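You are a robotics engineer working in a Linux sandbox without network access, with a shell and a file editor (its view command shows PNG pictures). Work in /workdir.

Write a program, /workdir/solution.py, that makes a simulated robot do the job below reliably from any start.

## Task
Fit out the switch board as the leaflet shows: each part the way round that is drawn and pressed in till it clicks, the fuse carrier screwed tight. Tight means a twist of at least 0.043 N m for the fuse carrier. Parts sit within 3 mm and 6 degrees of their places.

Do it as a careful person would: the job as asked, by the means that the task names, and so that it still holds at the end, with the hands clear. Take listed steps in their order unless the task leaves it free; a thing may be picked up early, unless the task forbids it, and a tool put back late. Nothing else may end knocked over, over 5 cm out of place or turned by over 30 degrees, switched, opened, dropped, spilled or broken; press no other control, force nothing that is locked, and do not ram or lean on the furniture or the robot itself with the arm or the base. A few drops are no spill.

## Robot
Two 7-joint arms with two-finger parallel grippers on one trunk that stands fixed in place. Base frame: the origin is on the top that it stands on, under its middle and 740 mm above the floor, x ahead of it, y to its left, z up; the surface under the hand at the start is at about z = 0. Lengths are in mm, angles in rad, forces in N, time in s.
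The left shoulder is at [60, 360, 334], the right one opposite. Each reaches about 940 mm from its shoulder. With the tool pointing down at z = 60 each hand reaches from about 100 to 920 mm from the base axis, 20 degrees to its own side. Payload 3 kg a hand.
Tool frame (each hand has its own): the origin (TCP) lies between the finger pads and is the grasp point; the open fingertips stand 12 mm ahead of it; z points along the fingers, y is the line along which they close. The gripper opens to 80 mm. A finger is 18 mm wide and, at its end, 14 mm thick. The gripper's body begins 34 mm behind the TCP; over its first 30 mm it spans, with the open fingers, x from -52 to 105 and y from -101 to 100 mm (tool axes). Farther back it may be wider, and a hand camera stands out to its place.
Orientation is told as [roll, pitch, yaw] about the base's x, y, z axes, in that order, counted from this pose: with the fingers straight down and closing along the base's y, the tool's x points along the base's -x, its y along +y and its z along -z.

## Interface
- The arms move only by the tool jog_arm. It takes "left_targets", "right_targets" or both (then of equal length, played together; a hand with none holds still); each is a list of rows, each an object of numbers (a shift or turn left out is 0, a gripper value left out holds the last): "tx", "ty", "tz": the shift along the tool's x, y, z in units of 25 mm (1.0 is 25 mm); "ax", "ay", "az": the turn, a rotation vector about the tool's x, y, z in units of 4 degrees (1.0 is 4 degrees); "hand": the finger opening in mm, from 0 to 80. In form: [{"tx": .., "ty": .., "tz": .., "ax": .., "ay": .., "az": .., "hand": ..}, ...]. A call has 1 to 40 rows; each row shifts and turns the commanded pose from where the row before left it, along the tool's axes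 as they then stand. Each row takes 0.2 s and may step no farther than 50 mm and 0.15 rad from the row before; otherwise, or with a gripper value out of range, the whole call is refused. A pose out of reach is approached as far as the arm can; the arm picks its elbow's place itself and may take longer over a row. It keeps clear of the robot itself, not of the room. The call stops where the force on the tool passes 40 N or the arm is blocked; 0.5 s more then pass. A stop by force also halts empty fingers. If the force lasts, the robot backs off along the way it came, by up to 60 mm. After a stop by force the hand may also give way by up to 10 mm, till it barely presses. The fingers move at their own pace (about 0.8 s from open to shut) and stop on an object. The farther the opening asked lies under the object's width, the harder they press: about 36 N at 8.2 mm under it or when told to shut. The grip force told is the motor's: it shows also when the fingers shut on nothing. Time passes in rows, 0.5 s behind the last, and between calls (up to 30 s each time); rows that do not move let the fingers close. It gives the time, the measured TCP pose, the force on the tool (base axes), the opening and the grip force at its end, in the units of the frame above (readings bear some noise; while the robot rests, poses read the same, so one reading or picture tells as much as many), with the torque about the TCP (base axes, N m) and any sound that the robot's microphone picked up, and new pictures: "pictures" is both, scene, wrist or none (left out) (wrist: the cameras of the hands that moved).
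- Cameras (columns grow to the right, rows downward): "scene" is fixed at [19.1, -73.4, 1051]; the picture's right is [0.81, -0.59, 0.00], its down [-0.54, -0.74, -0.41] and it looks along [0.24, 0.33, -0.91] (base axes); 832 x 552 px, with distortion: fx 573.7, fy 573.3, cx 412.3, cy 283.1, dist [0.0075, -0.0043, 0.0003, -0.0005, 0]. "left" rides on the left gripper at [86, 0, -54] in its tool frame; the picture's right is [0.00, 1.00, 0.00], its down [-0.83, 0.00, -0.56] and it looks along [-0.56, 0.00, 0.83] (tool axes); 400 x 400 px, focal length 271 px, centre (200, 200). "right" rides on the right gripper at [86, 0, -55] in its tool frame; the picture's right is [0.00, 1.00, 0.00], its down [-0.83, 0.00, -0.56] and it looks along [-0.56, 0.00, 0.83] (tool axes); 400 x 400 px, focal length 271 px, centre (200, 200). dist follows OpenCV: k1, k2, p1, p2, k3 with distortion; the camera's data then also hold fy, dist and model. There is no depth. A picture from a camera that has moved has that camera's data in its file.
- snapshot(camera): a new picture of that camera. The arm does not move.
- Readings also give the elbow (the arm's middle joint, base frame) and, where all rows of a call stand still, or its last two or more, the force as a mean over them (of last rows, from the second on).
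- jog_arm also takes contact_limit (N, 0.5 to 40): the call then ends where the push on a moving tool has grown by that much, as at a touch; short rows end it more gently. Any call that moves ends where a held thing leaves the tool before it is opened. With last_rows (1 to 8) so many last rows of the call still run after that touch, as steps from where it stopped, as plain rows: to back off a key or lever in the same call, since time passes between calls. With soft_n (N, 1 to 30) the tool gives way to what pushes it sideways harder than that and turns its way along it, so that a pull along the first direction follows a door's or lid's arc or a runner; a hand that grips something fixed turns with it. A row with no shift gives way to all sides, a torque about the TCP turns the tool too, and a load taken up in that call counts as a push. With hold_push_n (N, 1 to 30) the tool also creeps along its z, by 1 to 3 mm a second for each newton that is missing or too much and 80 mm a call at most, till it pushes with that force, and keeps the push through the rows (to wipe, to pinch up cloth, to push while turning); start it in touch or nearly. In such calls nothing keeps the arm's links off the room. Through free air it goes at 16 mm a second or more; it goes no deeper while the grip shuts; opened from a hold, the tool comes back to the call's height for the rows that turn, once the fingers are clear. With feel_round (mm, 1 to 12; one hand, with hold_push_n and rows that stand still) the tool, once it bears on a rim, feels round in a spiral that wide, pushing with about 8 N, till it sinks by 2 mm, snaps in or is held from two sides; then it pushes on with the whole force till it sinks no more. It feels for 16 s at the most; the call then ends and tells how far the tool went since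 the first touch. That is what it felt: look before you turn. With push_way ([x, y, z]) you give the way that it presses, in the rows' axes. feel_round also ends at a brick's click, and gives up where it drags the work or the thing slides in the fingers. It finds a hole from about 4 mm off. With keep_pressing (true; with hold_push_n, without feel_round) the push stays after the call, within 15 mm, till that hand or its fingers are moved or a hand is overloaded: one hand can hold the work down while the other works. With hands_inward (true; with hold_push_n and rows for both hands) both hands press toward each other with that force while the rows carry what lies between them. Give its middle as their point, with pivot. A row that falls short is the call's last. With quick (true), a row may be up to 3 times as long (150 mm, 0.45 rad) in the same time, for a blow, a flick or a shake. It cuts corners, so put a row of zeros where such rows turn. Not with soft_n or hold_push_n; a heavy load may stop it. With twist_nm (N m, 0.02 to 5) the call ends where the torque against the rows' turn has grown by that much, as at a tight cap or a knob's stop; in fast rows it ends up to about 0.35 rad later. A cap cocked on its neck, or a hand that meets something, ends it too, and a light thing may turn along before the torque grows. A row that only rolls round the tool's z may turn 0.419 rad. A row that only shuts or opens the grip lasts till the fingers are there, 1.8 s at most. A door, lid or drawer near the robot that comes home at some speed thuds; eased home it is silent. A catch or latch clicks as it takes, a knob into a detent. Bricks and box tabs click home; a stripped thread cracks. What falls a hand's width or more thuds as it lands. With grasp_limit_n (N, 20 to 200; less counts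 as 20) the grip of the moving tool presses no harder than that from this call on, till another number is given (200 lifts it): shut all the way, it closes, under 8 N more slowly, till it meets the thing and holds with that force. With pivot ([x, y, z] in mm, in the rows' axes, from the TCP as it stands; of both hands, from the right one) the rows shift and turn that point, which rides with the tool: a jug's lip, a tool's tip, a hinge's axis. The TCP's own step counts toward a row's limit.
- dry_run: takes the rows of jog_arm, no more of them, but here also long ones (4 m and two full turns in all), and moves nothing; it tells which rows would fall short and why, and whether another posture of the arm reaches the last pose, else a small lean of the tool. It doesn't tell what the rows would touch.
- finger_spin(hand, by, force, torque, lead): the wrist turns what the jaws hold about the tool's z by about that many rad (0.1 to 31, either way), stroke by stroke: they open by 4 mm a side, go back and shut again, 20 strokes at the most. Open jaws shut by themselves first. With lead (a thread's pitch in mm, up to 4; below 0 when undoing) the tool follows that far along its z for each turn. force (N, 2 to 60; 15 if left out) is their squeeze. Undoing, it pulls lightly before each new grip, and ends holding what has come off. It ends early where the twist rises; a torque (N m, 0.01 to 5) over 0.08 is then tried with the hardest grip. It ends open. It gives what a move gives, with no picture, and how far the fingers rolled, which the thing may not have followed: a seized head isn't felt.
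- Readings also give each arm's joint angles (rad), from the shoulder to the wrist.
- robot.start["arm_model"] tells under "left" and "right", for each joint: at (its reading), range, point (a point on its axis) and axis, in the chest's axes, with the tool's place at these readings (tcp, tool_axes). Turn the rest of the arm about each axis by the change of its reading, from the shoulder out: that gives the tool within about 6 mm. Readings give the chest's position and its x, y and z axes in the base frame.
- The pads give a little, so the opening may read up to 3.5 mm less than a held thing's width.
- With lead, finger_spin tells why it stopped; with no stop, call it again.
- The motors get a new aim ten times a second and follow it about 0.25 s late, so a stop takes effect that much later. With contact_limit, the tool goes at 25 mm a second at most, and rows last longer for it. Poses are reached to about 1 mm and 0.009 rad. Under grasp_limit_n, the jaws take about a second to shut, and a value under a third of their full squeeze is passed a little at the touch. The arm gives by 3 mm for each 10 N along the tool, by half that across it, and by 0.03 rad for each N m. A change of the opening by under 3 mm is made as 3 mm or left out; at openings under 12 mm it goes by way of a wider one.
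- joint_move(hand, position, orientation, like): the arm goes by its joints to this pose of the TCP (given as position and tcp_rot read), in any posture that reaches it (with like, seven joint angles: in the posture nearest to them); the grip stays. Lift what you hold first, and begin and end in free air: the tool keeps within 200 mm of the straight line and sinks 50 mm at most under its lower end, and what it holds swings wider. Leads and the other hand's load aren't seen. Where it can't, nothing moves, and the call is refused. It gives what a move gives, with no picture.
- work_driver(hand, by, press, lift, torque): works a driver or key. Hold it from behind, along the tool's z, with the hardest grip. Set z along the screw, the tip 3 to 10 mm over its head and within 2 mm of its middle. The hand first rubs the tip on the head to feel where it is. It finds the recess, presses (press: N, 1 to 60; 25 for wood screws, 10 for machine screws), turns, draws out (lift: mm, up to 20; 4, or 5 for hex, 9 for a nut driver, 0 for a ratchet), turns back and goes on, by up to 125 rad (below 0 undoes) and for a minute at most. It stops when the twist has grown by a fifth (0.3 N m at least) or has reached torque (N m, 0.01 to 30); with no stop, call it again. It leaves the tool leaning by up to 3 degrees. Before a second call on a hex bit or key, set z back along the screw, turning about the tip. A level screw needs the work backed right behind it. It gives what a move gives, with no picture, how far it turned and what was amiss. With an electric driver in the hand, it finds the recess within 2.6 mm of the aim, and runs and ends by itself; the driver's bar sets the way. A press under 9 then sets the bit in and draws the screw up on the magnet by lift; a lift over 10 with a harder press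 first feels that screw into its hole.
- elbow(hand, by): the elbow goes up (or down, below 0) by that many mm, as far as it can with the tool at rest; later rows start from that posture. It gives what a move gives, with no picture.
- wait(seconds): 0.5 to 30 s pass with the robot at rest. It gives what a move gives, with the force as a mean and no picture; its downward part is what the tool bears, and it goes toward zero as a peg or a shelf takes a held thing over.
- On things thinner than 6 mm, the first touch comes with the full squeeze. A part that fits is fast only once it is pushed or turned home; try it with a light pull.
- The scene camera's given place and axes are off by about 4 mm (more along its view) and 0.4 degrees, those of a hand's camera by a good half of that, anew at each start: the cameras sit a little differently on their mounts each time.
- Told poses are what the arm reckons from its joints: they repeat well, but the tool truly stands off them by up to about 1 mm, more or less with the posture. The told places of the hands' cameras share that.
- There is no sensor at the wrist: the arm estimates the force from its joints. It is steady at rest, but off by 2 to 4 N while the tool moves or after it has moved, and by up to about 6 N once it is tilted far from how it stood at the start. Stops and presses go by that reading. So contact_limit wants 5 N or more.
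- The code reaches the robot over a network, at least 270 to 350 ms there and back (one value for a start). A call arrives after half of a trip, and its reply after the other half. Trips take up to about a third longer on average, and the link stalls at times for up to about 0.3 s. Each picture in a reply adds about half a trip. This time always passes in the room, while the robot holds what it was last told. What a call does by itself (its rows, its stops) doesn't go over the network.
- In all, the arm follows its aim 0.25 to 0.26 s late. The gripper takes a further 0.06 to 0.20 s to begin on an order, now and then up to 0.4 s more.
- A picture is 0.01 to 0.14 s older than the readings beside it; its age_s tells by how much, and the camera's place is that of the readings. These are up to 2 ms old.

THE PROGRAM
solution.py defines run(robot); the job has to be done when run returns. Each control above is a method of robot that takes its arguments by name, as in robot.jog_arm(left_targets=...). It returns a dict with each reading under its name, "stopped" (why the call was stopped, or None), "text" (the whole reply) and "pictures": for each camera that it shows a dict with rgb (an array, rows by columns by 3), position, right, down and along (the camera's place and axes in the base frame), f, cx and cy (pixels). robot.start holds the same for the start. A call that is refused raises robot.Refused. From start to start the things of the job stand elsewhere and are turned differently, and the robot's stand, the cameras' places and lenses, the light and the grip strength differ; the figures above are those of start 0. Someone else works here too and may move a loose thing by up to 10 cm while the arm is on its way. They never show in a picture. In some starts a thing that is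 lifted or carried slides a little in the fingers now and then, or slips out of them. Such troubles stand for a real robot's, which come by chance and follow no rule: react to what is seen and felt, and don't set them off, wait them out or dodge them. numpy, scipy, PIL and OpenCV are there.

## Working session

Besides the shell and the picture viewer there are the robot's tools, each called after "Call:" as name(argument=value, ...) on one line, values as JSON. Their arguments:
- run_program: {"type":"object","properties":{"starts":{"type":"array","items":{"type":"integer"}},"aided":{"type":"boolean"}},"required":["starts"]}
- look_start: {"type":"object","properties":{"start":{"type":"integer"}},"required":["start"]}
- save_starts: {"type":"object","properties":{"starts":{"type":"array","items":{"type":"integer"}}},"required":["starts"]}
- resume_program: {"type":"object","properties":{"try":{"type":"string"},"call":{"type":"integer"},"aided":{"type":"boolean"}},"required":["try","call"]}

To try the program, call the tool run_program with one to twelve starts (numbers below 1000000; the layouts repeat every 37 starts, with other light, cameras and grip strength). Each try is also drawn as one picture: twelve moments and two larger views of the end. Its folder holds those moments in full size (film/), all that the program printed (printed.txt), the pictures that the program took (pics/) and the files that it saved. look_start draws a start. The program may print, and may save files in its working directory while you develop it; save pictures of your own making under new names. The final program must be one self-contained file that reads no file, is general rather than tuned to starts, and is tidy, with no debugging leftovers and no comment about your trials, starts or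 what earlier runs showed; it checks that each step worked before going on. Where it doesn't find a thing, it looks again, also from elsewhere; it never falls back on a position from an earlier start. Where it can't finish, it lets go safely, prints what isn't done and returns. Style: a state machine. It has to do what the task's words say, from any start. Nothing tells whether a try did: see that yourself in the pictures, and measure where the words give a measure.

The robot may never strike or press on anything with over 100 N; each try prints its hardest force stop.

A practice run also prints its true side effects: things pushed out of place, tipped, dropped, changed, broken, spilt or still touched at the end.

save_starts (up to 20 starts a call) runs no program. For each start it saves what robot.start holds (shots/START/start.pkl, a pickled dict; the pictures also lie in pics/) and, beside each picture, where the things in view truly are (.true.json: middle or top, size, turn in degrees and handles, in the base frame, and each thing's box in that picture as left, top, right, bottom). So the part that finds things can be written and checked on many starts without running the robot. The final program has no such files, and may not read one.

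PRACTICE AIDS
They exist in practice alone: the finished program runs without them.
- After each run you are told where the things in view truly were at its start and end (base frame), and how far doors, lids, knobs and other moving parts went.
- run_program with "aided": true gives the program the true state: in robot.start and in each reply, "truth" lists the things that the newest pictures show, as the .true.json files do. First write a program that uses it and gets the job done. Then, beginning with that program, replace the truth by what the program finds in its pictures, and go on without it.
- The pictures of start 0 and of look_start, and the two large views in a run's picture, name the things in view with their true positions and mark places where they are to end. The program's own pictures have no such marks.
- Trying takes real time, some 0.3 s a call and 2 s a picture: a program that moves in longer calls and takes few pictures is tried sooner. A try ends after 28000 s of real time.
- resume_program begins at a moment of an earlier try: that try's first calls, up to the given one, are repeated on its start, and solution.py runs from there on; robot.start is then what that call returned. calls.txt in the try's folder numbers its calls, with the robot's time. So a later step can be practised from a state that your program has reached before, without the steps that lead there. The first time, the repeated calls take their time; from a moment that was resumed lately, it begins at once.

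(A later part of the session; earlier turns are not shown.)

Call:
run_program(starts=[98,111,114,117,120,126], aided=true)

```text
start 98: the program ran to its end; ended at 1273 s after 641 calls; force stops 0; side effects: none; picture: runs/035_start98/film.png
truly, at the start (base frame, mm): wooden back box middle [358.0, 124.0, 25.0], turned -90.0 degrees; grid plate middle [417.0, 361.0, 8.0], turned -83.0 degrees; white switch middle [210.0, 209.0, 11.0], turned 88.0 degrees; white switch middle [373.0, -90.0, 11.0], turned -142.0 degrees; white switch middle [266.0, -214.0, 11.0], turned 78.0 degrees; white switch middle [482.0, -58.0, 11.0], turned 163.0 degrees; fan regulator middle [287.0, -35.0, 22.0], turned -101.0 degrees; socket module middle [505.0, -141.0, 16.0], turned -13.0 degrees; red switch middle [392.0, -230.0, 11.0], turned 107.0 degrees; pilot lamp middle [155.0, 32.0, 11.0], turned -36.0 degrees; fuse holder middle [199.0, -128.0, 11.0], turned -146.0 degrees; charging port middle [176.0, 112.0, 11.0], turned -150.0 degrees; fuse carrier middle [492.0, 160.0, 8.0], turned 178.0 degrees; regulator knob middle [282.0, 320.0, 8.0], turned 132.0 degrees; leaflet middle [642.0, 130.0, 133.0], turned -90.0 degrees; key chart middle [587.0, -510.0, 133.0], turned -90.0 degrees
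truly, at the end (base frame, mm): wooden back box middle [360.0, 125.0, 25.0], turned -91.0 degrees; grid plate middle [360.0, 125.0, 50.0], turned -91.0 degrees; white switch middle [397.0, 137.0, 55.0], turned -90.0 degrees; white switch middle [396.0, 113.0, 55.0], turned -90.0 degrees; white switch middle [397.0, 160.0, 54.0], turned -90.0 degrees; white switch middle [397.0, 184.0, 55.0], turned -90.0 degrees; fan regulator middle [396.0, 78.0, 58.0], turned -91.0 degrees; socket module middle [323.0, 173.0, 52.0], turned -91.0 degrees; red switch middle [323.0, 137.0, 55.0], turned -90.0 degrees; pilot lamp middle [323.0, 114.0, 54.0], turned -91.0 degrees; fuse holder middle [322.0, 90.0, 53.0], turned -91.0 degrees; charging port middle [322.0, 67.0, 52.0], turned -91.0 degrees; fuse carrier middle [323.0, 90.0, 66.0], turned -105.0 degrees; regulator knob middle [396.0, 78.0, 77.0], turned 131.0 degrees; network card middle [329.0, 694.0, 36.0], turned 180.0 degrees; drive middle [382.0, 595.0, 58.0], turned -180.0 degrees
END #640 1272s fitted 13 cpu 71

start 111: the program ran to its end; ended at 1954 s after 809 calls; force stops 0; side effects: none; picture: runs/035_start111/film.png
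truly, at the start (base frame, mm): wooden back box middle [312.0, 211.0, 25.0], turned -82.0 degrees; grid plate middle [419.0, 453.0, 8.0], turned -75.0 degrees; white switch middle [458.0, -55.0, 11.0], turned 30.0 degrees; white switch middle [205.0, 26.0, 11.0], turned 102.0 degrees; white switch middle [185.0, -92.0, 11.0], turned 137.0 degrees; white switch middle [552.0, -16.0, 11.0], turned 38.0 degrees; fan regulator middle [458.0, 170.0, 22.0], turned -100.0 degrees; socket module middle [377.0, 5.0, 16.0], turned -74.0 degrees; red switch middle [108.0, -40.0, 11.0], turned -10.0 degrees; pilot lamp middle [94.0, 231.0, 11.0], turned -98.0 degrees; fuse holder middle [304.0, -101.0, 11.0], turned -95.0 degrees; charging port middle [482.0, 294.0, 11.0], turned 47.0 degrees; fuse carrier middle [233.0, 427.0, 8.0], turned -14.0 degrees; leaflet middle [647.0, 287.0, 133.0], turned -88.0 degrees; drive middle [382.0, 695.0, 58.0], turned -180.0 degrees; power module middle [329.0, 695.0, 30.0], turned -180.0 degrees
truly, at the end (base frame, mm): wooden back box middle [280.0, 198.0, 25.0], turned -90.0 degrees; grid plate middle [280.0, 198.0, 50.0], turned 90.0 degrees; white switch middle [243.0, 187.0, 54.0], turned 90.0 degrees; white switch middle [243.0, 210.0, 54.0], turned 90.0 degrees; white switch middle [242.0, 163.0, 54.0], turned 90.0 degrees; white switch middle [242.0, 140.0, 55.0], turned 90.0 degrees; fan regulator middle [243.0, 246.0, 58.0], turned 89.0 degrees; socket module middle [316.0, 151.0, 52.0], turned 90.0 degrees; red switch middle [317.0, 186.0, 54.0], turned 90.0 degrees; pilot lamp middle [317.0, 210.0, 54.0], turned 90.0 degrees; fuse holder middle [317.0, 233.0, 53.0], turned 90.0 degrees; charging port middle [317.0,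 257.0, 52.0], turned -90.0 degrees; fuse carrier middle [317.0, 233.0, 66.0], turned -104.0 degrees; regulator knob middle [243.0, 246.0, 77.0], turned -145.0 degrees; drive middle [382.0, 695.0, 58.0], turned -180.0 degrees; wireless adaptor middle [276.0, 695.0, 28.0], turned -90.0 degrees
END #803 1954s fitted 13 cpu 424

start 114: the program ran to its end; ended at 1237 s after 634 calls; force stops 0; side effects: none; picture: runs/035_start114/film.png
truly, at the start (base frame, mm): wooden back box middle [365.0, 120.0, 25.0], turned 93.0 degrees; grid plate middle [388.0, 391.0, 8.0], turned -87.0 degrees; white switch middle [157.0, -120.0, 11.0], turned 40.0 degrees; white switch middle [209.0, 83.0, 11.0], turned -93.0 degrees; white switch middle [268.0, -106.0, 11.0], turned 107.0 degrees; white switch middle [413.0, -242.0, 11.0], turned 95.0 degrees; fan regulator middle [411.0, -42.0, 22.0], turned 1.0 degrees; socket module middle [492.0, -25.0, 16.0], turned -102.0 degrees; red switch middle [307.0, -36.0, 11.0], turned 165.0 degrees; pilot lamp middle [206.0, -231.0, 11.0], turned 12.0 degrees; fuse holder middle [336.0, -168.0, 11.0], turned 81.0 degrees; charging port middle [501.0, 215.0, 11.0], turned 16.0 degrees; fuse carrier middle [280.0, 253.0, 8.0], turned -117.0 degrees; regulator knob middle [192.0, 341.0, 8.0], turned 40.0 degrees; leaflet middle [649.0, 134.0, 133.0], turned -91.0 degrees; fuse stand middle [263.0, 385.0, 12.0], turned -90.0 degrees
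truly, at the end (base frame, mm): wooden back box middle [361.0, 114.0, 25.0], turned 94.0 degrees; grid plate middle [361.0, 114.0, 50.0], turned 94.0 degrees; white switch middle [325.0, 100.0, 54.0], turned 94.0 degrees; white switch middle [324.0, 123.0, 54.0], turned 94.0 degrees; white switch middle [329.0, 53.0, 54.0], turned 94.0 degrees; white switch middle [327.0, 76.0, 54.0], turned 94.0 degrees; fan regulator middle [321.0, 158.0, 58.0], turned 94.0 degrees; socket module middle [401.0, 70.0, 52.0], turned 94.0 degrees; red switch middle [399.0, 105.0, 54.0], turned 94.0 degrees; pilot lamp middle [398.0, 128.0, 54.0], turned 94.0 degrees; fuse holder middle [396.0, 152.0, 53.0], turned 94.0 degrees; charging port middle [394.0, 175.0, 53.0], turned 94.0 degrees; fuse carrier middle [396.0, 152.0, 67.0], turned -105.0 degrees; regulator knob middle [321.0, 158.0, 77.0], turned 49.0 degrees; network card middle [329.0, 694.0, 36.0], turned 180.0 degrees; drive middle [382.0, 595.0, 58.0], turned -180.0 degrees
END #630 1237s fitted 13 cpu 95

start 117: the program ran to its end; ended at 1499 s after 749 calls; force stops 0; side effects: none; picture: runs/035_start117/film.png
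truly, at the start (base frame, mm): wooden back box middle [413.0, 530.0, 25.0], turned 178.0 degrees; grid plate middle [450.0, 772.0, 8.0], turned -89.0 degrees; white switch middle [349.0, 361.0, 11.0], turned 41.0 degrees; white switch middle [276.0, 679.0, 11.0], turned 164.0 degrees; white switch middle [499.0, 402.0, 11.0], turned -8.0 degrees; white switch middle [184.0, 425.0, 11.0], turned -167.0 degrees; fan regulator middle [202.0, 272.0, 22.0], turned -97.0 degrees; socket module middle [360.0, 258.0, 16.0], turned 51.0 degrees; red switch middle [261.0, 420.0, 11.0], turned 64.0 degrees; pilot lamp middle [246.0, 197.0, 11.0], turned 11.0 degrees; fuse holder middle [166.0, 567.0, 11.0], turned -42.0 degrees; charging port middle [199.0, 496.0, 11.0], turned -73.0 degrees; fuse carrier middle [155.0, 692.0, 8.0], turned -36.0 degrees; regulator knob middle [274.0, 555.0, 8.0], turned 19.0 degrees; key chart middle [587.0, -110.0, 133.0], turned -90.0 degrees; fuse stand middle [263.0, 785.0, 12.0], turned -90.0 degrees
truly, at the end (base frame, mm): wooden back box middle [491.0, 208.0, 25.0], turned 90.0 degrees; grid plate middle [491.0, 208.0, 50.0], turned 90.0 degrees; white switch middle [455.0, 173.0, 55.0], turned 91.0 degrees; white switch middle [455.0, 149.0, 55.0], turned 91.0 degrees; white switch middle [454.0, 196.0, 55.0], turned 91.0 degrees; white switch middle [454.0, 220.0, 54.0], turned 91.0 degrees; fan regulator middle [454.0, 255.0, 58.0], turned 90.0 degrees; socket module middle [528.0, 162.0, 52.0], turned 90.0 degrees; red switch middle [528.0, 197.0, 55.0], turned 90.0 degrees; pilot lamp middle [528.0, 220.0, 54.0], turned 90.0 degrees; fuse holder middle [528.0, 244.0, 52.0], turned 90.0 degrees; charging port middle [528.0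, 267.0, 53.0], turned 90.0 degrees; fuse carrier middle [528.0, 244.0, 66.0], turned -117.0 degrees; regulator knob middle [454.0, 255.0, 77.0], turned 108.0 degrees
END #742 1499s fitted 13 cpu 124

start 120: the program ran to its end; ended at 1439 s after 680 calls; force stops 0; side effects: none; picture: runs/035_start120/film.png
truly, at the start (base frame, mm): wooden back box middle [415.0, 456.0, 25.0], turned -2.0 degrees; grid plate middle [422.0, 672.0, 8.0], turned -77.0 degrees; white switch middle [187.0, 432.0, 11.0], turned -89.0 degrees; white switch middle [373.0, 155.0, 11.0], turned 59.0 degrees; white switch middle [232.0, 373.0, 11.0], turned -91.0 degrees; white switch middle [541.0, 91.0, 11.0], turned -166.0 degrees; fan regulator middle [373.0, 266.0, 22.0], turned -11.0 degrees; socket module middle [285.0, 305.0, 16.0], turned 20.0 degrees; red switch middle [403.0, 71.0, 11.0], turned 118.0 degrees; pilot lamp middle [207.0, 242.0, 11.0], turned -172.0 degrees; fuse holder middle [495.0, 178.0, 11.0], turned 68.0 degrees; fuse carrier middle [189.0, 690.0, 8.0], turned 76.0 degrees; regulator knob middle [292.0, 213.0, 8.0], turned 117.0 degrees; leaflet middle [643.0, 479.0, 133.0], turned -90.0 degrees; key chart middle [587.0, -210.0, 133.0], turned -90.0 degrees; key cap middle [356.0, 5.0, 7.0], turned -113.0 degrees
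truly, at the end (base frame, mm): wooden back box middle [471.0, 190.0, 25.0], turned -136.0 degrees; grid plate middle [471.0, 190.0, 50.0], turned -136.0 degrees; white switch middle [489.0, 155.0, 54.0], turned -135.0 degrees; white switch middle [506.0, 172.0, 55.0], turned -136.0 degrees; white switch middle [523.0, 188.0, 55.0], turned -135.0 degrees; fan regulator middle [463.0, 131.0, 58.0], turned -136.0 degrees; socket module middle [479.0, 249.0, 52.0], turned -136.0 degrees; red switch middle [454.0, 225.0, 55.0], turned -136.0 degrees; pilot lamp middle [437.0, 208.0, 53.0], turned -136.0 degrees; fuse holder middle [421.0, 192.0, 53.0], turned -136.0 degrees; charging port middle [404.0, 176.0, 53.0], turned -136.0 degrees; fuse carrier middle [421.0, 192.0, 66.0], turned -138.0 degrees; regulator knob middle [463.0, 131.0, 77.0], turned 116.0 degrees; fuse stand middle [263.0, 685.0, 12.0], turned -90.0 degrees
END #678 1439s fitted 13 cpu 153

start 126: the program ran to its end; ended at 1207 s after 609 calls; force stops 0; side effects: none; picture: runs/035_start126/film.png
truly, at the start (base frame, mm): wooden back box middle [240.0, 342.0, 25.0], turned -92.0 degrees; grid plate middle [392.0, 567.0, 8.0], turned -83.0 degrees; white switch middle [412.0, 400.0, 11.0], turned 51.0 degrees; white switch middle [137.0, 80.0, 11.0], turned -58.0 degrees; white switch middle [517.0, 52.0, 11.0], turned -177.0 degrees; white switch middle [285.0, 97.0, 11.0], turned 152.0 degrees; fan regulator middle [487.0, 187.0, 22.0], turned 33.0 degrees; socket module middle [484.0, 287.0, 16.0], turned 162.0 degrees; red switch middle [415.0, 84.0, 11.0], turned -18.0 degrees; pilot lamp middle [253.0, 196.0, 11.0], turned 33.0 degrees; fuse holder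 middle [414.0, 216.0, 16.0], turned -128.0 degrees; charging port middle [182.0, 201.0, 11.0], turned 13.0 degrees; fuse carrier middle [169.0, 577.0, 8.0], turned -89.0 degrees; regulator knob middle [513.0, 418.0, 8.0], turned -122.0 degrees; key chart middle [587.0, -310.0, 133.0], turned -90.0 degrees; fuse stand middle [263.0, 585.0, 12.0], turned -90.0 degrees
truly, at the end (base frame, mm): wooden back box middle [400.0, 37.0, 25.0], turned -90.0 degrees; grid plate middle [400.0, 37.0, 50.0], turned 90.0 degrees; white switch middle [363.0, -22.0, 54.0], turned 90.0 degrees; white switch middle [363.0, 25.0, 55.0], turned 91.0 degrees; white switch middle [363.0, 1.0, 54.0], turned 91.0 degrees; white switch middle [363.0, 48.0, 54.0], turned 90.0 degrees; fan regulator middle [362.0, 83.0, 58.0], turned 91.0 degrees; socket module middle [437.0, -10.0, 52.0], turned 91.0 degrees; red switch middle [437.0, 25.0, 54.0], turned 91.0 degrees; pilot lamp middle [437.0, 49.0, 54.0], turned -90.0 degrees; fuse holder middle [437.0, 72.0, 52.0], turned 90.0 degrees; charging port middle [437.0, 96.0, 53.0], turned -90.0 degrees; fuse carrier middle [437.0, 72.0, 66.0], turned -142.0 degrees; regulator knob middle [362.0, 83.0, 77.0], turned 129.0 degrees; fuse stand middle [263.0, 585.0, 12.0], turned -90.0 degrees; key chart middle [587.0, -310.0, 133.0], turned -90.0 degrees
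END #609 1207s fitted 13 cpu 110
```

```bash
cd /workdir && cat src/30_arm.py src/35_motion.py
```

```text
# ----------------------------------------------------------------------------
# Kinematics and clearances
# ----------------------------------------------------------------------------

DOWN = frame(-X, Y, -Z)
FOLDED = 2.81
CAMERA = frame(Y, (-0.8274, 0, -0.5616), (-0.5616, 0, 0.8274), (86, 0, -54.5))


def spun(axis, angles):
    """Rotation matrices about one axis, for an array of angles."""
    cross = np.cross(np.eye(3), axis)
    angles = np.asarray(angles)[..., None, None]
    return np.eye(3) + np.sin(angles) * cross + (1 - np.cos(angles)) * (cross @ cross)


def times(matrices, vectors):
    return (matrices @ np.asarray(vectors)[..., None])[..., 0]


def angle_about(axis, start, end):
    return np.arctan2(np.cross(start, end) @ axis, (start * end).sum(-1) - (start @ axis) * (end @ axis))


def two_turns(outer, inner, start, end):
    """Both pairs of angles about two square axes that take start to end (nan if none)."""
    start, end = np.broadcast_arrays(unit(start), unit(end))
    a, b = (end @ outer)[..., None], (start @ inner)[..., None]
    rest = 1 - a ** 2 - b ** 2
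    side = np.sqrt(np.where(rest > -1e-3, np.maximum(rest, 0), np.nan)) * np.cross(outer, inner)
    between = np.stack([a * outer + b * inner + side, a * outer + b * inner - side])
    return angle_about(outer, between, end), angle_about(inner, start, between)


def hand_balls(opening):
    """Balls (x, y, z, radius) that fill the hand, in its tool frame."""
    balls = [(x, y, -43, 9) for x in (-9, 9) for y in np.linspace(-92, 92, 15)]
    balls += [(0, y, -75, 24 if abs(y) > 50 else 32) for y in np.linspace(-80, 80, 7)]
    balls += [(-39, y, z, 15) for y in (-7, 7) for z in (-53, -68)]
    balls += [(88, 0, -62, 23), (52, 0, -82, 12), (0, 0, -130, 58), (0, 0, -190, 55)]
    for s in (-1, 1):
        balls += [(x, s * (opening / 2 + y), z, 5) for x in (-4.5, 4.5) for y in (5, 9.5) for z in (7, -2)]
        balls += [(0, s * (opening / 2 + 13), -14, 10), (0, s * (opening / 2 + 16), -27, 11)]
    return np.array(balls, float)


ROUGH_HAND = np.array([(0, y, -60, 50) for y in (-65, 0, 65)] + [(75, 0, -62, 38), (0, 0, -150, 65), (0, 0, 0, 35)])


def load_balls(shape, pose):
    """Balls that roughly fill a held thing."""
    radius = min((shape.high - shape.low).min() / 2, 10.0)
    spans = [np.linspace(a + radius, b - radius, int((b - a) / 24) + 2) for a, b in zip(shape.low, shape.high)]
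    centres = apply(pose, np.unique(list(itertools.product(*spans)), axis=0))
    return np.c_[centres, np.full(len(centres), radius)]


class Kinematics:
    """One seven-joint arm, built from the model that the robot tells."""

    SWINGS = np.r_[0, np.outer([0.04, 0.1, *np.arange(0.2, 3.1, 0.13)], [1, -1]).ravel()]

    def __init__(self, model, chest):
        self.at = np.array(model["at"])
        self.low, self.high = np.array(model["range"]).T
        self.high[3] = min(self.high[3], FOLDED)
        self.axes = unit(np.array(model["axis"]) @ chest[:3, :3].T)
        self.points = apply(chest, model["point"])
        self.tool = chest @ frame(*model["tool_axes"], model["tcp"])
        self.shoulder = self.points[0]
        shoulder, _, upper, elbow, wrist = self.points[:5]
        forearm = self.axes[4] * np.sign(self.axes[4] @ (elbow - wrist))
        balls = [(0, shoulder + s * 65 * self.axes[1], 66) for s in (-1, 1)]
        balls += [(1, shoulder + k * (upper - shoulder), 62) for k in (0.3, 0.55, 0.8)]
        balls += [(2, elbow + s * 50 * self.axes[3], 62) for s in (-1, 1)]
        balls += [(4, wrist + k * forearm, 58) for k in (360, 290, 220, 0)]
        balls += [(4, wrist + k * forearm + 70 * self.axes[5], 52) for k in (160, 80, 0)]
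        self.ball_link, self.ball_centre, self.ball_radius = (np.array(column) for column in zip(*balls))

    def links(self, joints):
        """How each link has moved from the model's posture, for rows of joint angles."""
        moves = np.tile(np.eye(4), (len(joints), 7, 1, 1))
        for j in range(7):
            moves[:, j, :3, :3] = spun(self.axes[j], joints[:, j] - self.at[j])
            moves[:, j, :3, 3] = self.points[j] - moves[:, j, :3, :3] @ self.points[j]
            if j:
                moves[:, j] = moves[:, j - 1] @ moves[:, j]
        return moves

    def tool_poses(self, joints):
        return self.links(joints)[:, 6] @ self.tool

    def balls(self, joints):
        moves = self.links(joints)[:, self.ball_link]
        return times(moves[..., :3, :3], self.ball_centre) + moves[..., :3, 3]

    def postures(self, poses):
        """Postures that reach each pose, sampled along the last joint; nan where there is none."""
        axes, shoulder, elbow, wrist = self.axes, self.shoulder, self.points[3], self.points[4]
        whole = poses @ inv(self.tool)
        outward = poses[:, :3, 3] - shoulder
        level = whole[:, :3, :3].transpose(0, 2, 1) @ np.cross(Z, outward)[..., None]
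        d7 = self.SWINGS - angle_about(axes[6], axes[5], level[..., 0])[:, None]
        back = spun(axes[6], -d7)
        rotation = whole[:, None, :3, :3] @ back
        carried = times(back, wrist - self.points[6]) + self.points[6]
        stretch = times(whole[:, None, :3, :3], carried) + whole[:, None, :3, 3] - shoulder
        a, b = wrist - elbow, shoulder - elbow
        cosine = (a @ a + b @ b - (stretch ** 2).sum(-1)) / (2 * norm(a) * norm(b))
        folded = angle_about(axes[3], a, b)
        d4 = folded - np.arccos(np.where(abs(cosine) <= 1, cosine, np.nan))
        bend = spun(axes[3], d4)
        seen = times(bend.swapaxes(-1, -2), b) - a
        d5, d6 = two_turns(axes[4], axes[5], times(rotation.swapaxes(-1, -2), -stretch), seen)
        upper = rotation @ (bend @ spun(axes[4], d5) @ spun(axes[5], d6)).swapaxes(-1, -2)
        d1, d2 = two_turns(axes[0], axes[1], axes[2], upper @ axes[2])
        left = (spun(axes[0], d1) @ spun(axes[1], d2)).swapaxes(-1, -2) @ upper
        across = unit(np.cross(axes[2], axes[3]))
        d3 = angle_about(axes[2], across, left @ across)
        joints = np.stack(np.broadcast_arrays(d1, d2, d3, d4, d5, d6, d7), -1) + self.at
        middle = (self.low + self.high) / 2
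        joints = (joints - middle + np.pi) % (2 * np.pi) - np.pi + middle
        return np.moveaxis(joints, 2, 0).reshape(len(poses), -1, 7)

    def strain(self, joints):
        """How awkward postures are; inf at a joint's end."""
        spare = np.minimum(joints - self.low, self.high - joints)
        cost = 0.35 * abs(joints[..., 2]) + 0.25 * abs(joints[..., 4]) + 1.0 * (joints[..., 5] < 0.1)
        cost += 4 * np.maximum(0.22 - spare, 0).sum(-1) + 2 * np.maximum(0.8 - joints[..., 3], 0)
        cost += 0.5 * np.maximum(abs(joints[..., [0, 2]]) - 1.3, 0).sum(-1)
        return np.where(spare.min(-1) > 0.03, cost, np.inf)

    def follow(self, joints, poses):
        """Where short straight moves to the poses leave the joints; nan if they fall short."""
        for _ in range(7):
            moves = self.links(joints)
            tool = moves[:, 6] @ self.tool
            error = np.c_[(poses - tool)[:, :3, 3] / 300,
                          Rotation.from_matrix(poses[:, :3, :3] @ tool[:, :3, :3].swapaxes(1, 2)).as_rotvec()]
            axes = times(moves[..., :3, :3], self.axes)
            points = times(moves[..., :3, :3], self.points) + moves[..., :3, 3]
            jacobian = np.concatenate([np.cross(axes, tool[:, None, :3, 3] - points) / 300, axes], 2)
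            step = times(jacobian, np.linalg.solve(jacobian.swapaxes(1, 2) @ jacobian + 1e-4 * np.eye(6),
                                                   error[..., None])[..., 0])
            joints = joints + step / np.maximum(1, abs(step).max(1, keepdims=True) / 0.25)
        return np.where(norm(error)[:, None] < 0.004, joints, np.nan)


def clearance(centres, radii, obstacles, floor=0.0):
    """The least free space round each set of balls."""
    free = centres[..., 2] - radii - floor
    low, high = centres.reshape(-1, 3).min(0), centres.reshape(-1, 3).max(0)
    for obstacle in obstacles:
        if obstacle.distance((low + high) / 2) < norm(high - low) / 2 + radii.max() + 40:
            free = np.minimum(free, obstacle.distance(centres) - radii)
    return free.min(-1)


def ball_clearance(centres, radii, others, other_radii):
    squares = ((centres ** 2).sum(-1)[..., None] + (others ** 2).sum(-1)[..., None, :]
               - 2 * centres @ others.swapaxes(-1, -2))
    return (np.sqrt(np.maximum(squares, 0)) - radii[:, None] - other_radii).min((-1, -2))


def placed(poses, balls):
    return balls[:, :3] @ poses[..., :3, :3].swapaxes(-1, -2) + poses[..., None, :3, 3]


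# ----------------------------------------------------------------------------
# Moving a hand
# ----------------------------------------------------------------------------

class Setback(Exception):
    """A step did not work; the state machine looks again, round a place if one is given, and plans anew."""

    def __init__(self, message, place=None):
        super().__init__(message)
        self.place = place


class Missing(Setback):
    """A part is nowhere to be seen; the whole bench is searched again."""


TOUCH = 7.0
TWIST, LEAD = 0.06, 1.0
IN_FINGERS = (3, 0.4, 3, 0.01, 0.12, 0.01)


def rows_for(step, stride):
    """The rows of jog_arm that make a straight shift and an even turn."""
    count = min(int(max(norm(step[:3]) / stride, norm(step[3:]) / 0.1)) + 1, 40)
    shifts = Rotation.from_rotvec(-np.outer(np.arange(count), step[3:]) / count).apply(step[:3] / count)
    return [dict(zip(("tx", "ty", "tz", "ax", "ay", "az"), np.r_[s / 25, step[3:] / count / (4 * DEG)].tolist()))
            for s in shifts]


class Hand:
    """One arm with its gripper and camera."""

    OWN_BALLS = 5

    def __init__(self, name, arm, robot, readings, room):
        self.name, self.arm, self.robot, self.readings, self.room = name, arm, robot, readings, room
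        self.side = np.sign(arm.shoulder[1])
        self.partner = None
        self.mount, self.bench = np.eye(4), None
        self.load, self.grip, self.width = None, None, 0.0
        self.sounds, self.snags, self.chance = "", [], np.random.default_rng(0)
        self.parked = self.home(55 * DEG, 330, 450, 0.4) if self.side > 0 else self.home(-12 * DEG, 310, 450)

    def home(self, bearing, radius, height, shoulder=None):
        """An easy posture with the fingers down, if asked with the first joint near a given angle."""
        pose = shift(*self.arm.shoulder[:2], height) @ turn(Z, bearing) @ shift(radius) @ DOWN
        postures = self.arm.postures(pose[None])[0]
        costs = self.arm.strain(postures)
        return postures[np.nanargmin(costs if shoulder is None else costs + 2 * abs(postures[:, 0] - shoulder))]

    def reading(self, key):
        return np.array(self.readings[f"{self.name}_{key}"], float)

    @property
    def pose(self):
        pose = shift(*self.reading("position"))
        pose[:3, :3] = Rotation.from_euler("xyz", self.reading("tcp_rot")).as_matrix()
        return pose @ DOWN

    @property
    def joints(self):
        return self.reading("joint angles")

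    @property
    def opening(self):
        return float(self.reading("gripper_width"))

    def balls(self):
        balls = hand_balls(self.opening)
        return balls if self.load is None else np.vstack([balls, load_balls(self.load.shape, self.grip)])

    def call(self, control, **arguments):
        reply = getattr(self.robot, control)(**arguments)
        self.readings.update(reply)
        self.sounds += str(reply.get("heard", ""))
        return reply

    # Planning

    def body_clearance(self, joints, balls, obstacles, partner_joints):
        """Free space round the arm's links, and between this arm, its own shoulder and the other arm."""
        arm, other, own = self.arm, self.partner.arm, self.OWN_BALLS
        links = arm.balls(joints)
        hand = placed(arm.tool_poses(joints), balls)
        others = np.vstack([other.balls(partner_joints[None])[0],
                            placed(other.tool_poses(partner_joints[None])[0], ROUGH_HAND)])
        other_radii = np.r_[other.ball_radius, ROUGH_HAND[:, 3]]
        return np.min([clearance(links[:, own:], arm.ball_radius[own:], obstacles),
                       ball_clearance(hand, balls[:, 3], links[:, :own], arm.ball_radius[:own]) - 8,
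                       ball_clearance(np.hstack([links, hand]), np.r_[arm.ball_radius, balls[:, 3]],
                                      others, other_radii) - 18], 0)

    def reach(self, paths, balls, ignore=(), wanted=8.0):
        """Cost and first posture for each short path of tool poses; inf where it can't be done."""
        paths, obstacles = np.asarray(paths), self.room.obstacles(ignore)
        costs, postures = np.full(len(paths), np.inf), np.zeros((len(paths), 7))
        if not len(paths):
            return costs, postures
        free = clearance(placed(paths, balls), balls[:, 3], obstacles, floor=-wanted).min(1)
        free[(placed(paths, balls)[..., 2] - balls[:, 3]).min((1, 2)) < 0] = -1
        chosen = np.flatnonzero(free > 0)
        if not len(chosen):
            return costs, postures
        every = self.arm.postures(paths[chosen, 0])
        strain = self.arm.strain(every) + sum(3.0 * (abs(every - snag).max(-1) < 0.35) for snag in self.snags)
        family = (3 * np.arange(4)[:, None] + np.sign(np.round(self.arm.SWINGS / 0.7))).ravel()
        best = np.array([np.where(family == f, strain, np.inf).argmin(1) for f in np.unique(family)]).T
        row, column = np.nonzero(np.isfinite(np.take_along_axis(strain, best, 1)))
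        path, first, cost = chosen[row], every[row, best[row, column]], strain[row, best[row, column]]
        joints = first
        for k in range(paths.shape[1]):
            if k and len(path):
                joints = self.arm.follow(joints, paths[path, k])
                cost = np.maximum(cost, self.arm.strain(joints))
            path, first, joints, cost = (a[np.isfinite(cost)] for a in (path, first, joints, cost))
            if len(path) and k in (0, paths.shape[1] - 1):
                spare = self.body_clearance(joints, balls, obstacles, self.partner.parked)
                cost = cost + np.where(spare > 0, np.maximum(0, 1 - spare / 25) / 2, np.inf)
        cost = cost + 2 * np.maximum(0, 1 - free[path] / wanted) + 0.08 * abs(first - self.joints).max(1)
        for bump in self.room.bumps:
            near = inv(bump) @ paths[path, -1]
            cost += 2.0 * (norm(near[:, :3, 3]) < 15) * (abs(near[:, 1, 1]) > 0.9) * (near[:, 2, 2] > 0.93)
        for i in np.argsort(-cost):
            costs[path[i]], postures[path[i]] = cost[i], first[i]
        return costs, postures

    def headroom(self, joints):
        """For rows of joint angles: the tool's places, the free space round the arm and the hand's height."""
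        poses, balls = self.arm.tool_poses(joints), self.balls()
        obstacles = self.room.obstacles() + [Obstacle(sheet.pose, sheet.half, 15) for sheet in self.room.leaflets]
        centres = placed(poses, balls)
        free = np.minimum(clearance(centres, balls[:, 3], obstacles),
                          self.body_clearance(joints, balls, obstacles, self.partner.joints))
        return poses[:, :3, 3], free, (centres[..., 2] - balls[:, 3]).min(1)

    def leg_is_free(self, start, end):
        """Whether a straight move in joint space keeps clear, high and near the straight line."""
        share = np.linspace(0, 1, int(abs(end - start).max() / 0.06) + 3)[:, None]
        places, free, lowest = self.headroom(start + (end - start) * share)
        covered = share[:, 0] * abs(end - start).max()
        needed = np.minimum(min(free[0], 8.0) - 3 + 40 * covered, min(free[-1], 8.0) - 3 + 40 * covered[::-1])
        line = places[0] + (places[-1] - places[0]) * share
        return ((free >= np.minimum(needed, 24)).all() and lowest.min() > min(lowest[0], lowest[-1], 75) - 8
                and norm(places - line).max() < 150 and places[:, 2].min() > min(places[0, 2], places[-1, 2]) - 35)

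    def waypoints(self, joints):
        """Postures above, behind and outside this one, by which a way may lead."""
        pose = self.arm.tool_poses(joints[None])[0]
        outward = pose[:3, 3] - self.arm.shoulder
        bearing = np.arctan2(outward[1], outward[0])
        level = shift(*(np.clip(norm(outward[:2]), 380, 480) * unit(outward[:2]) - outward[:2]))
        poses = np.array([raised(pose, 70), raised(pose @ shift(z=-90), 70), raised(level @ pose, 60),
                          raised(level @ pose, 190)])
        every = self.arm.postures(poses)
        cost = self.arm.strain(every) + np.nan_to_num(norm(every - joints))
        points = [q[c.argmin()] for q, c in zip(every, cost) if np.isfinite(c.min())]
        wrist = np.clip(joints[6], self.arm.low[6] + 0.2, self.arm.high[6] - 0.2)
        homes = [np.r_[self.home(bearing, 400, height)[:6], wrist] for height in (220, 340)]
        return points + homes + [self.between(points[-1], homes[-1])] * bool(points)

    def between(self, start, end):
        """The posture midway between two, with the tool brought midway between their poses."""
        poses, middle = self.arm.tool_poses(np.array([start, end])), (start + end) / 2
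        joints = self.arm.follow(middle[None], moved(poses[0], twist(*poses) / 2)[None])
        return joints[0] if np.isfinite(self.arm.strain(joints)[0]) else middle

    def in_the_open(self, joints):
        places, free, lowest = self.headroom(joints)
        pointing_down = self.arm.tool_poses(joints)[:, 2, 2] < -0.4
        return (free > 22) & (lowest > 72) & (abs(places[:, 0] - 300) < 240) & (places[:, 2] < 560) & pointing_down

    def explore(self, start, goal, stops):
        """The postures of a way that is found by growing a tree from either end; none if the trees don't meet."""
        trees = [[[start]], [[goal]]]
        for attempt in range(900):
            own, other = trees[attempt % 2], trees[1 - attempt % 2]
            aim = self.chance.choice([*stops, *[other[-1][-1]] * 4]) + self.chance.normal(0, 0.4, 7)
            trail = min(own, key=lambda trail: norm(trail[-1] - aim))
            steps = unit(unit(aim - trail[-1]) + self.chance.normal(0, 0.25, (12, 7))) * 0.55
            joints = np.clip(trail[-1] + steps, self.arm.low + 0.07, self.arm.high - 0.07)
            joints = joints[self.in_the_open(joints)]
            if len(joints) and self.leg_is_free(trail[-1], joints[0]):
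                own.append(trail + [joints[0]])
                link = min(other, key=lambda trail: norm(trail[-1] - joints[0]))
                if self.leg_is_free(joints[0], link[-1]):
                    return own[-1][1:] + link[1:]
        return []

    def shortest_way(self, nodes):
        """The postures that lead from the first node to the second, or None."""
        trails, done = [(0.0, [0])], set()
        while trails:
            trails.sort(key=lambda trail: -trail[0] - abs(nodes[trail[1][-1]] - nodes[1]).max())
            length, trail = trails.pop()
            last = trail[-1]
            if last in done or (last and not self.leg_is_free(nodes[trail[-2]], nodes[last])):
                continue
            if last == 1:
                return [nodes[i] for i in trail[1:]]
            done.add(last)
            trails += [(length + 0.4 + abs(node - nodes[last]).max(), trail + [i])
                       for i, node in enumerate(nodes) if i not in done]
        return None

    def route(self, goal):
        start = self.joints
        if self.leg_is_free(start, goal):
            return [goal]
        stops = np.array([self.between(start, goal), self.home(0, 400, 380),
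                          *self.waypoints(start), *self.waypoints(goal)])
        stops = list(stops[self.in_the_open(stops)])
        way = (self.shortest_way([start, goal, *stops])
               or self.shortest_way([start, goal, *self.explore(start, goal, stops)]))
        if not way:
            raise Setback(f"the {self.name} arm has no free way")
        return way

    # Moving

    def travel(self, goal, pose=None):
        """Goes through free air to a posture, whose tool pose may be given exactly."""
        self.snags.append(goal)
        for joints in self.route(goal):
            self.swing(joints, pose if joints is goal else None)
        self.snags.pop()

    def swing(self, joints, pose=None, halvings=2):
        """One straight leg in joint space, in shorter pieces if the robot refuses it whole."""
        aim = self.arm.tool_poses(joints[None])[0] if pose is None else pose
        angles = Rotation.from_matrix((aim @ DOWN)[:3, :3]).as_euler("xyz")
        try:
            reply = self.call("joint_move", hand=self.name, position=aim[:3, 3].tolist(), orientation=angles.tolist(),
                              like=joints.tolist())
        except self.robot.Refused as refusal:
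            if not halvings:
                self.relax()
                raise Setback(f"the {self.name} arm refused a move: {refusal}")
            self.swing((self.joints + joints) / 2, None, halvings - 1)
            return self.swing(joints, pose, halvings - 1)
        self.check_load()
        if reply["stopped"]:
            raise Setback(f"the {self.name} arm was stopped: {reply['stopped']}", self.pose[:3, 3])

    def relax(self):
        """Brings the joints away from their ends."""
        joints = np.clip(self.joints, self.arm.low + 0.08, self.arm.high - 0.08)
        if abs(joints - self.joints).max() > 0.05:
            self.slide(self.arm.tool_poses(joints[None])[0], contact_limit=TOUCH)

    def park(self):
        if abs(self.parked - self.joints).max() > 0.2:
            self.travel(self.parked)

    def jog(self, rows, **options):
        return self.call("jog_arm", **{f"{self.name}_targets": rows}, **options)

    def slide(self, goal, stride=15.0, **options):
        """A short straight move; tells whether it got there."""
        self.jog(rows_for(twist(self.pose, goal), stride), **options)
        return gap(self.pose, goal) < 3.5

    def feel_to(self, goal, stride):
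        """Moves till the hand is there or has been stopped twice by a touch; tells whether it got there."""
        return any(self.slide(goal, stride, contact_limit=TOUCH) for _ in range(2))

    def ease(self, goal, toward):
        """A short straight move that must touch nothing."""
        arrived = self.feel_to(goal, 5.0)
        self.check_load()
        if not arrived:
            self.room.bumps.append(goal)
            raise Setback(f"the {self.name} hand touched something on its way to {toward}", goal[:3, 3])

    def settle(self, goal):
        """Takes up what a move has left over."""
        for _ in range(2):
            if gap(self.pose, goal) > 0.7:
                self.slide(goal)

    def lower(self, most):
        """Sinks till the load stands on something."""
        self.slide(raised(self.pose, -most), max(1.5, most / 30), contact_limit=5)

    def upright(self, point):
        """The pose at a point with the fingers straight down, turned as they are now."""
        closing = unit(self.pose[:3, 1] * (1, 1, 0))
        return frame(np.cross(closing, -Z), closing, -Z, point)

    def withdraw(self, distance):
        self.slide(self.pose @ shift(z=-distance))

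    def press(self, limit, steps=16):
        """Pushes along the fingers, step by step, till something snaps in or the limit is reached, and eases off."""
        aim, force = self.pose, np.zeros(3)
        for _ in range(steps):
            if self.snapped or -force[2] > limit or norm(force) > 34:
                break
            step = np.r_[np.clip(0.1 * force[:2], -0.6, 0.6), 3.0 if -force[2] < 15 else 1.5, 0, 0, 0]
            stopped = self.jog(rows_for(step, 5.0))["stopped"]
            aim, force = self.pose if stopped else moved(aim, step), self.reading("force") @ self.pose[:3, :3]
        self.jog(rows_for(twist(aim, self.pose), 5.0))

    def spin(self, angle):
        """Screws what lies between the fingers; tells how far it went and whether the twist rose to its measure."""
        reply = self.call("finger_spin", hand=self.name, by=angle, force=15.0, torque=TWIST,
                          lead=float(np.sign(angle)) * LEAD)
        return abs(reply["fingers rolled"]), "twist" in str(reply["stopped"])

    @property
    def snapped(self):
        return "snap" in self.sounds or "click" in self.sounds

    def set_fingers(self, opening, **options):
        if abs(opening - self.opening) > 1:
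            self.jog([{"hand": float(opening)}], **options)

    # Holding

    def close_on(self, thing, width, slack=4.0):
        """Shuts the fingers and takes the thing as the load if they stop at its width."""
        if self.jog([{"hand": 0.0}])["stopped"] or not -slack < self.opening - width < 2.5:
            found = self.opening
            self.room.bumps.append(self.pose)
            self.set_fingers(min(max(found, width) + 10, OPEN))
            raise Setback(f"the fingers met {found:.0f} mm where the {thing.kind} has {width:.0f}", thing.middle)
        self.load, self.grip, self.width = thing, inv(self.pose) @ thing.pose, self.opening
        span = apply(self.grip, thing.shape.corners)[:, 1]
        self.grip[1, 3] -= (span.min() + span.max()) / 2 * (thing.kind not in ("back box", "board"))

    def check_load(self):
        if self.load is not None and self.opening < self.width - 8:
            thing, self.load = self.load, None
            self.room.fallen.add(thing.kind)
            raise Setback(f"the {thing.kind} slipped out of the fingers", self.pose[:3, 3])

    def let_go(self, spare=10.0):
        self.set_fingers(min(self.opening + spare, OPEN))
        thing, self.load = self.load, None
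        thing.pose = self.pose @ self.grip
        return thing

    # Looking

    def look(self):
        return View(self, self.robot.snapshot(camera=self.name)["pictures"][self.name]).behind_fingers()

    def measure_grip(self, view):
        """Finds how the load has shifted in the fingers and, if its face is in sight, which way round it is."""
        load = self.load

        def fitted(x, z, tilt):
            guess = view.tool @ shift(x, 0, z) @ turn(Y, tilt * DEG) @ self.grip
            return fit(load.shape, guess, [view], IN_FINGERS, view.tool, backdrop=None)

        pose, support = fitted(0, 0, 0)
        if support < 0.55:
            slips = itertools.product((0, -4, 4), (0, -5, 5, 10), (0, -8, 8, -17, 17))
            pose, support = max((fitted(*slip) for slip in slips),
                                key=lambda result: result[1] - 0.3 * norm(twist(result[0], pose)[3:]))
        if support < 0.35:
            return False
        load.pose = pose
        if self.grip[2, 2] < -0.7:
            self.room.read_face(load, view)
        self.grip = inv(view.tool) @ load.pose
        return True

    def behind_load(self, view):
        if self.load is None:
            return view
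        return view.behind(*[apply(view.tool @ self.grip, points) for points, _ in self.load.shape.solids])
```

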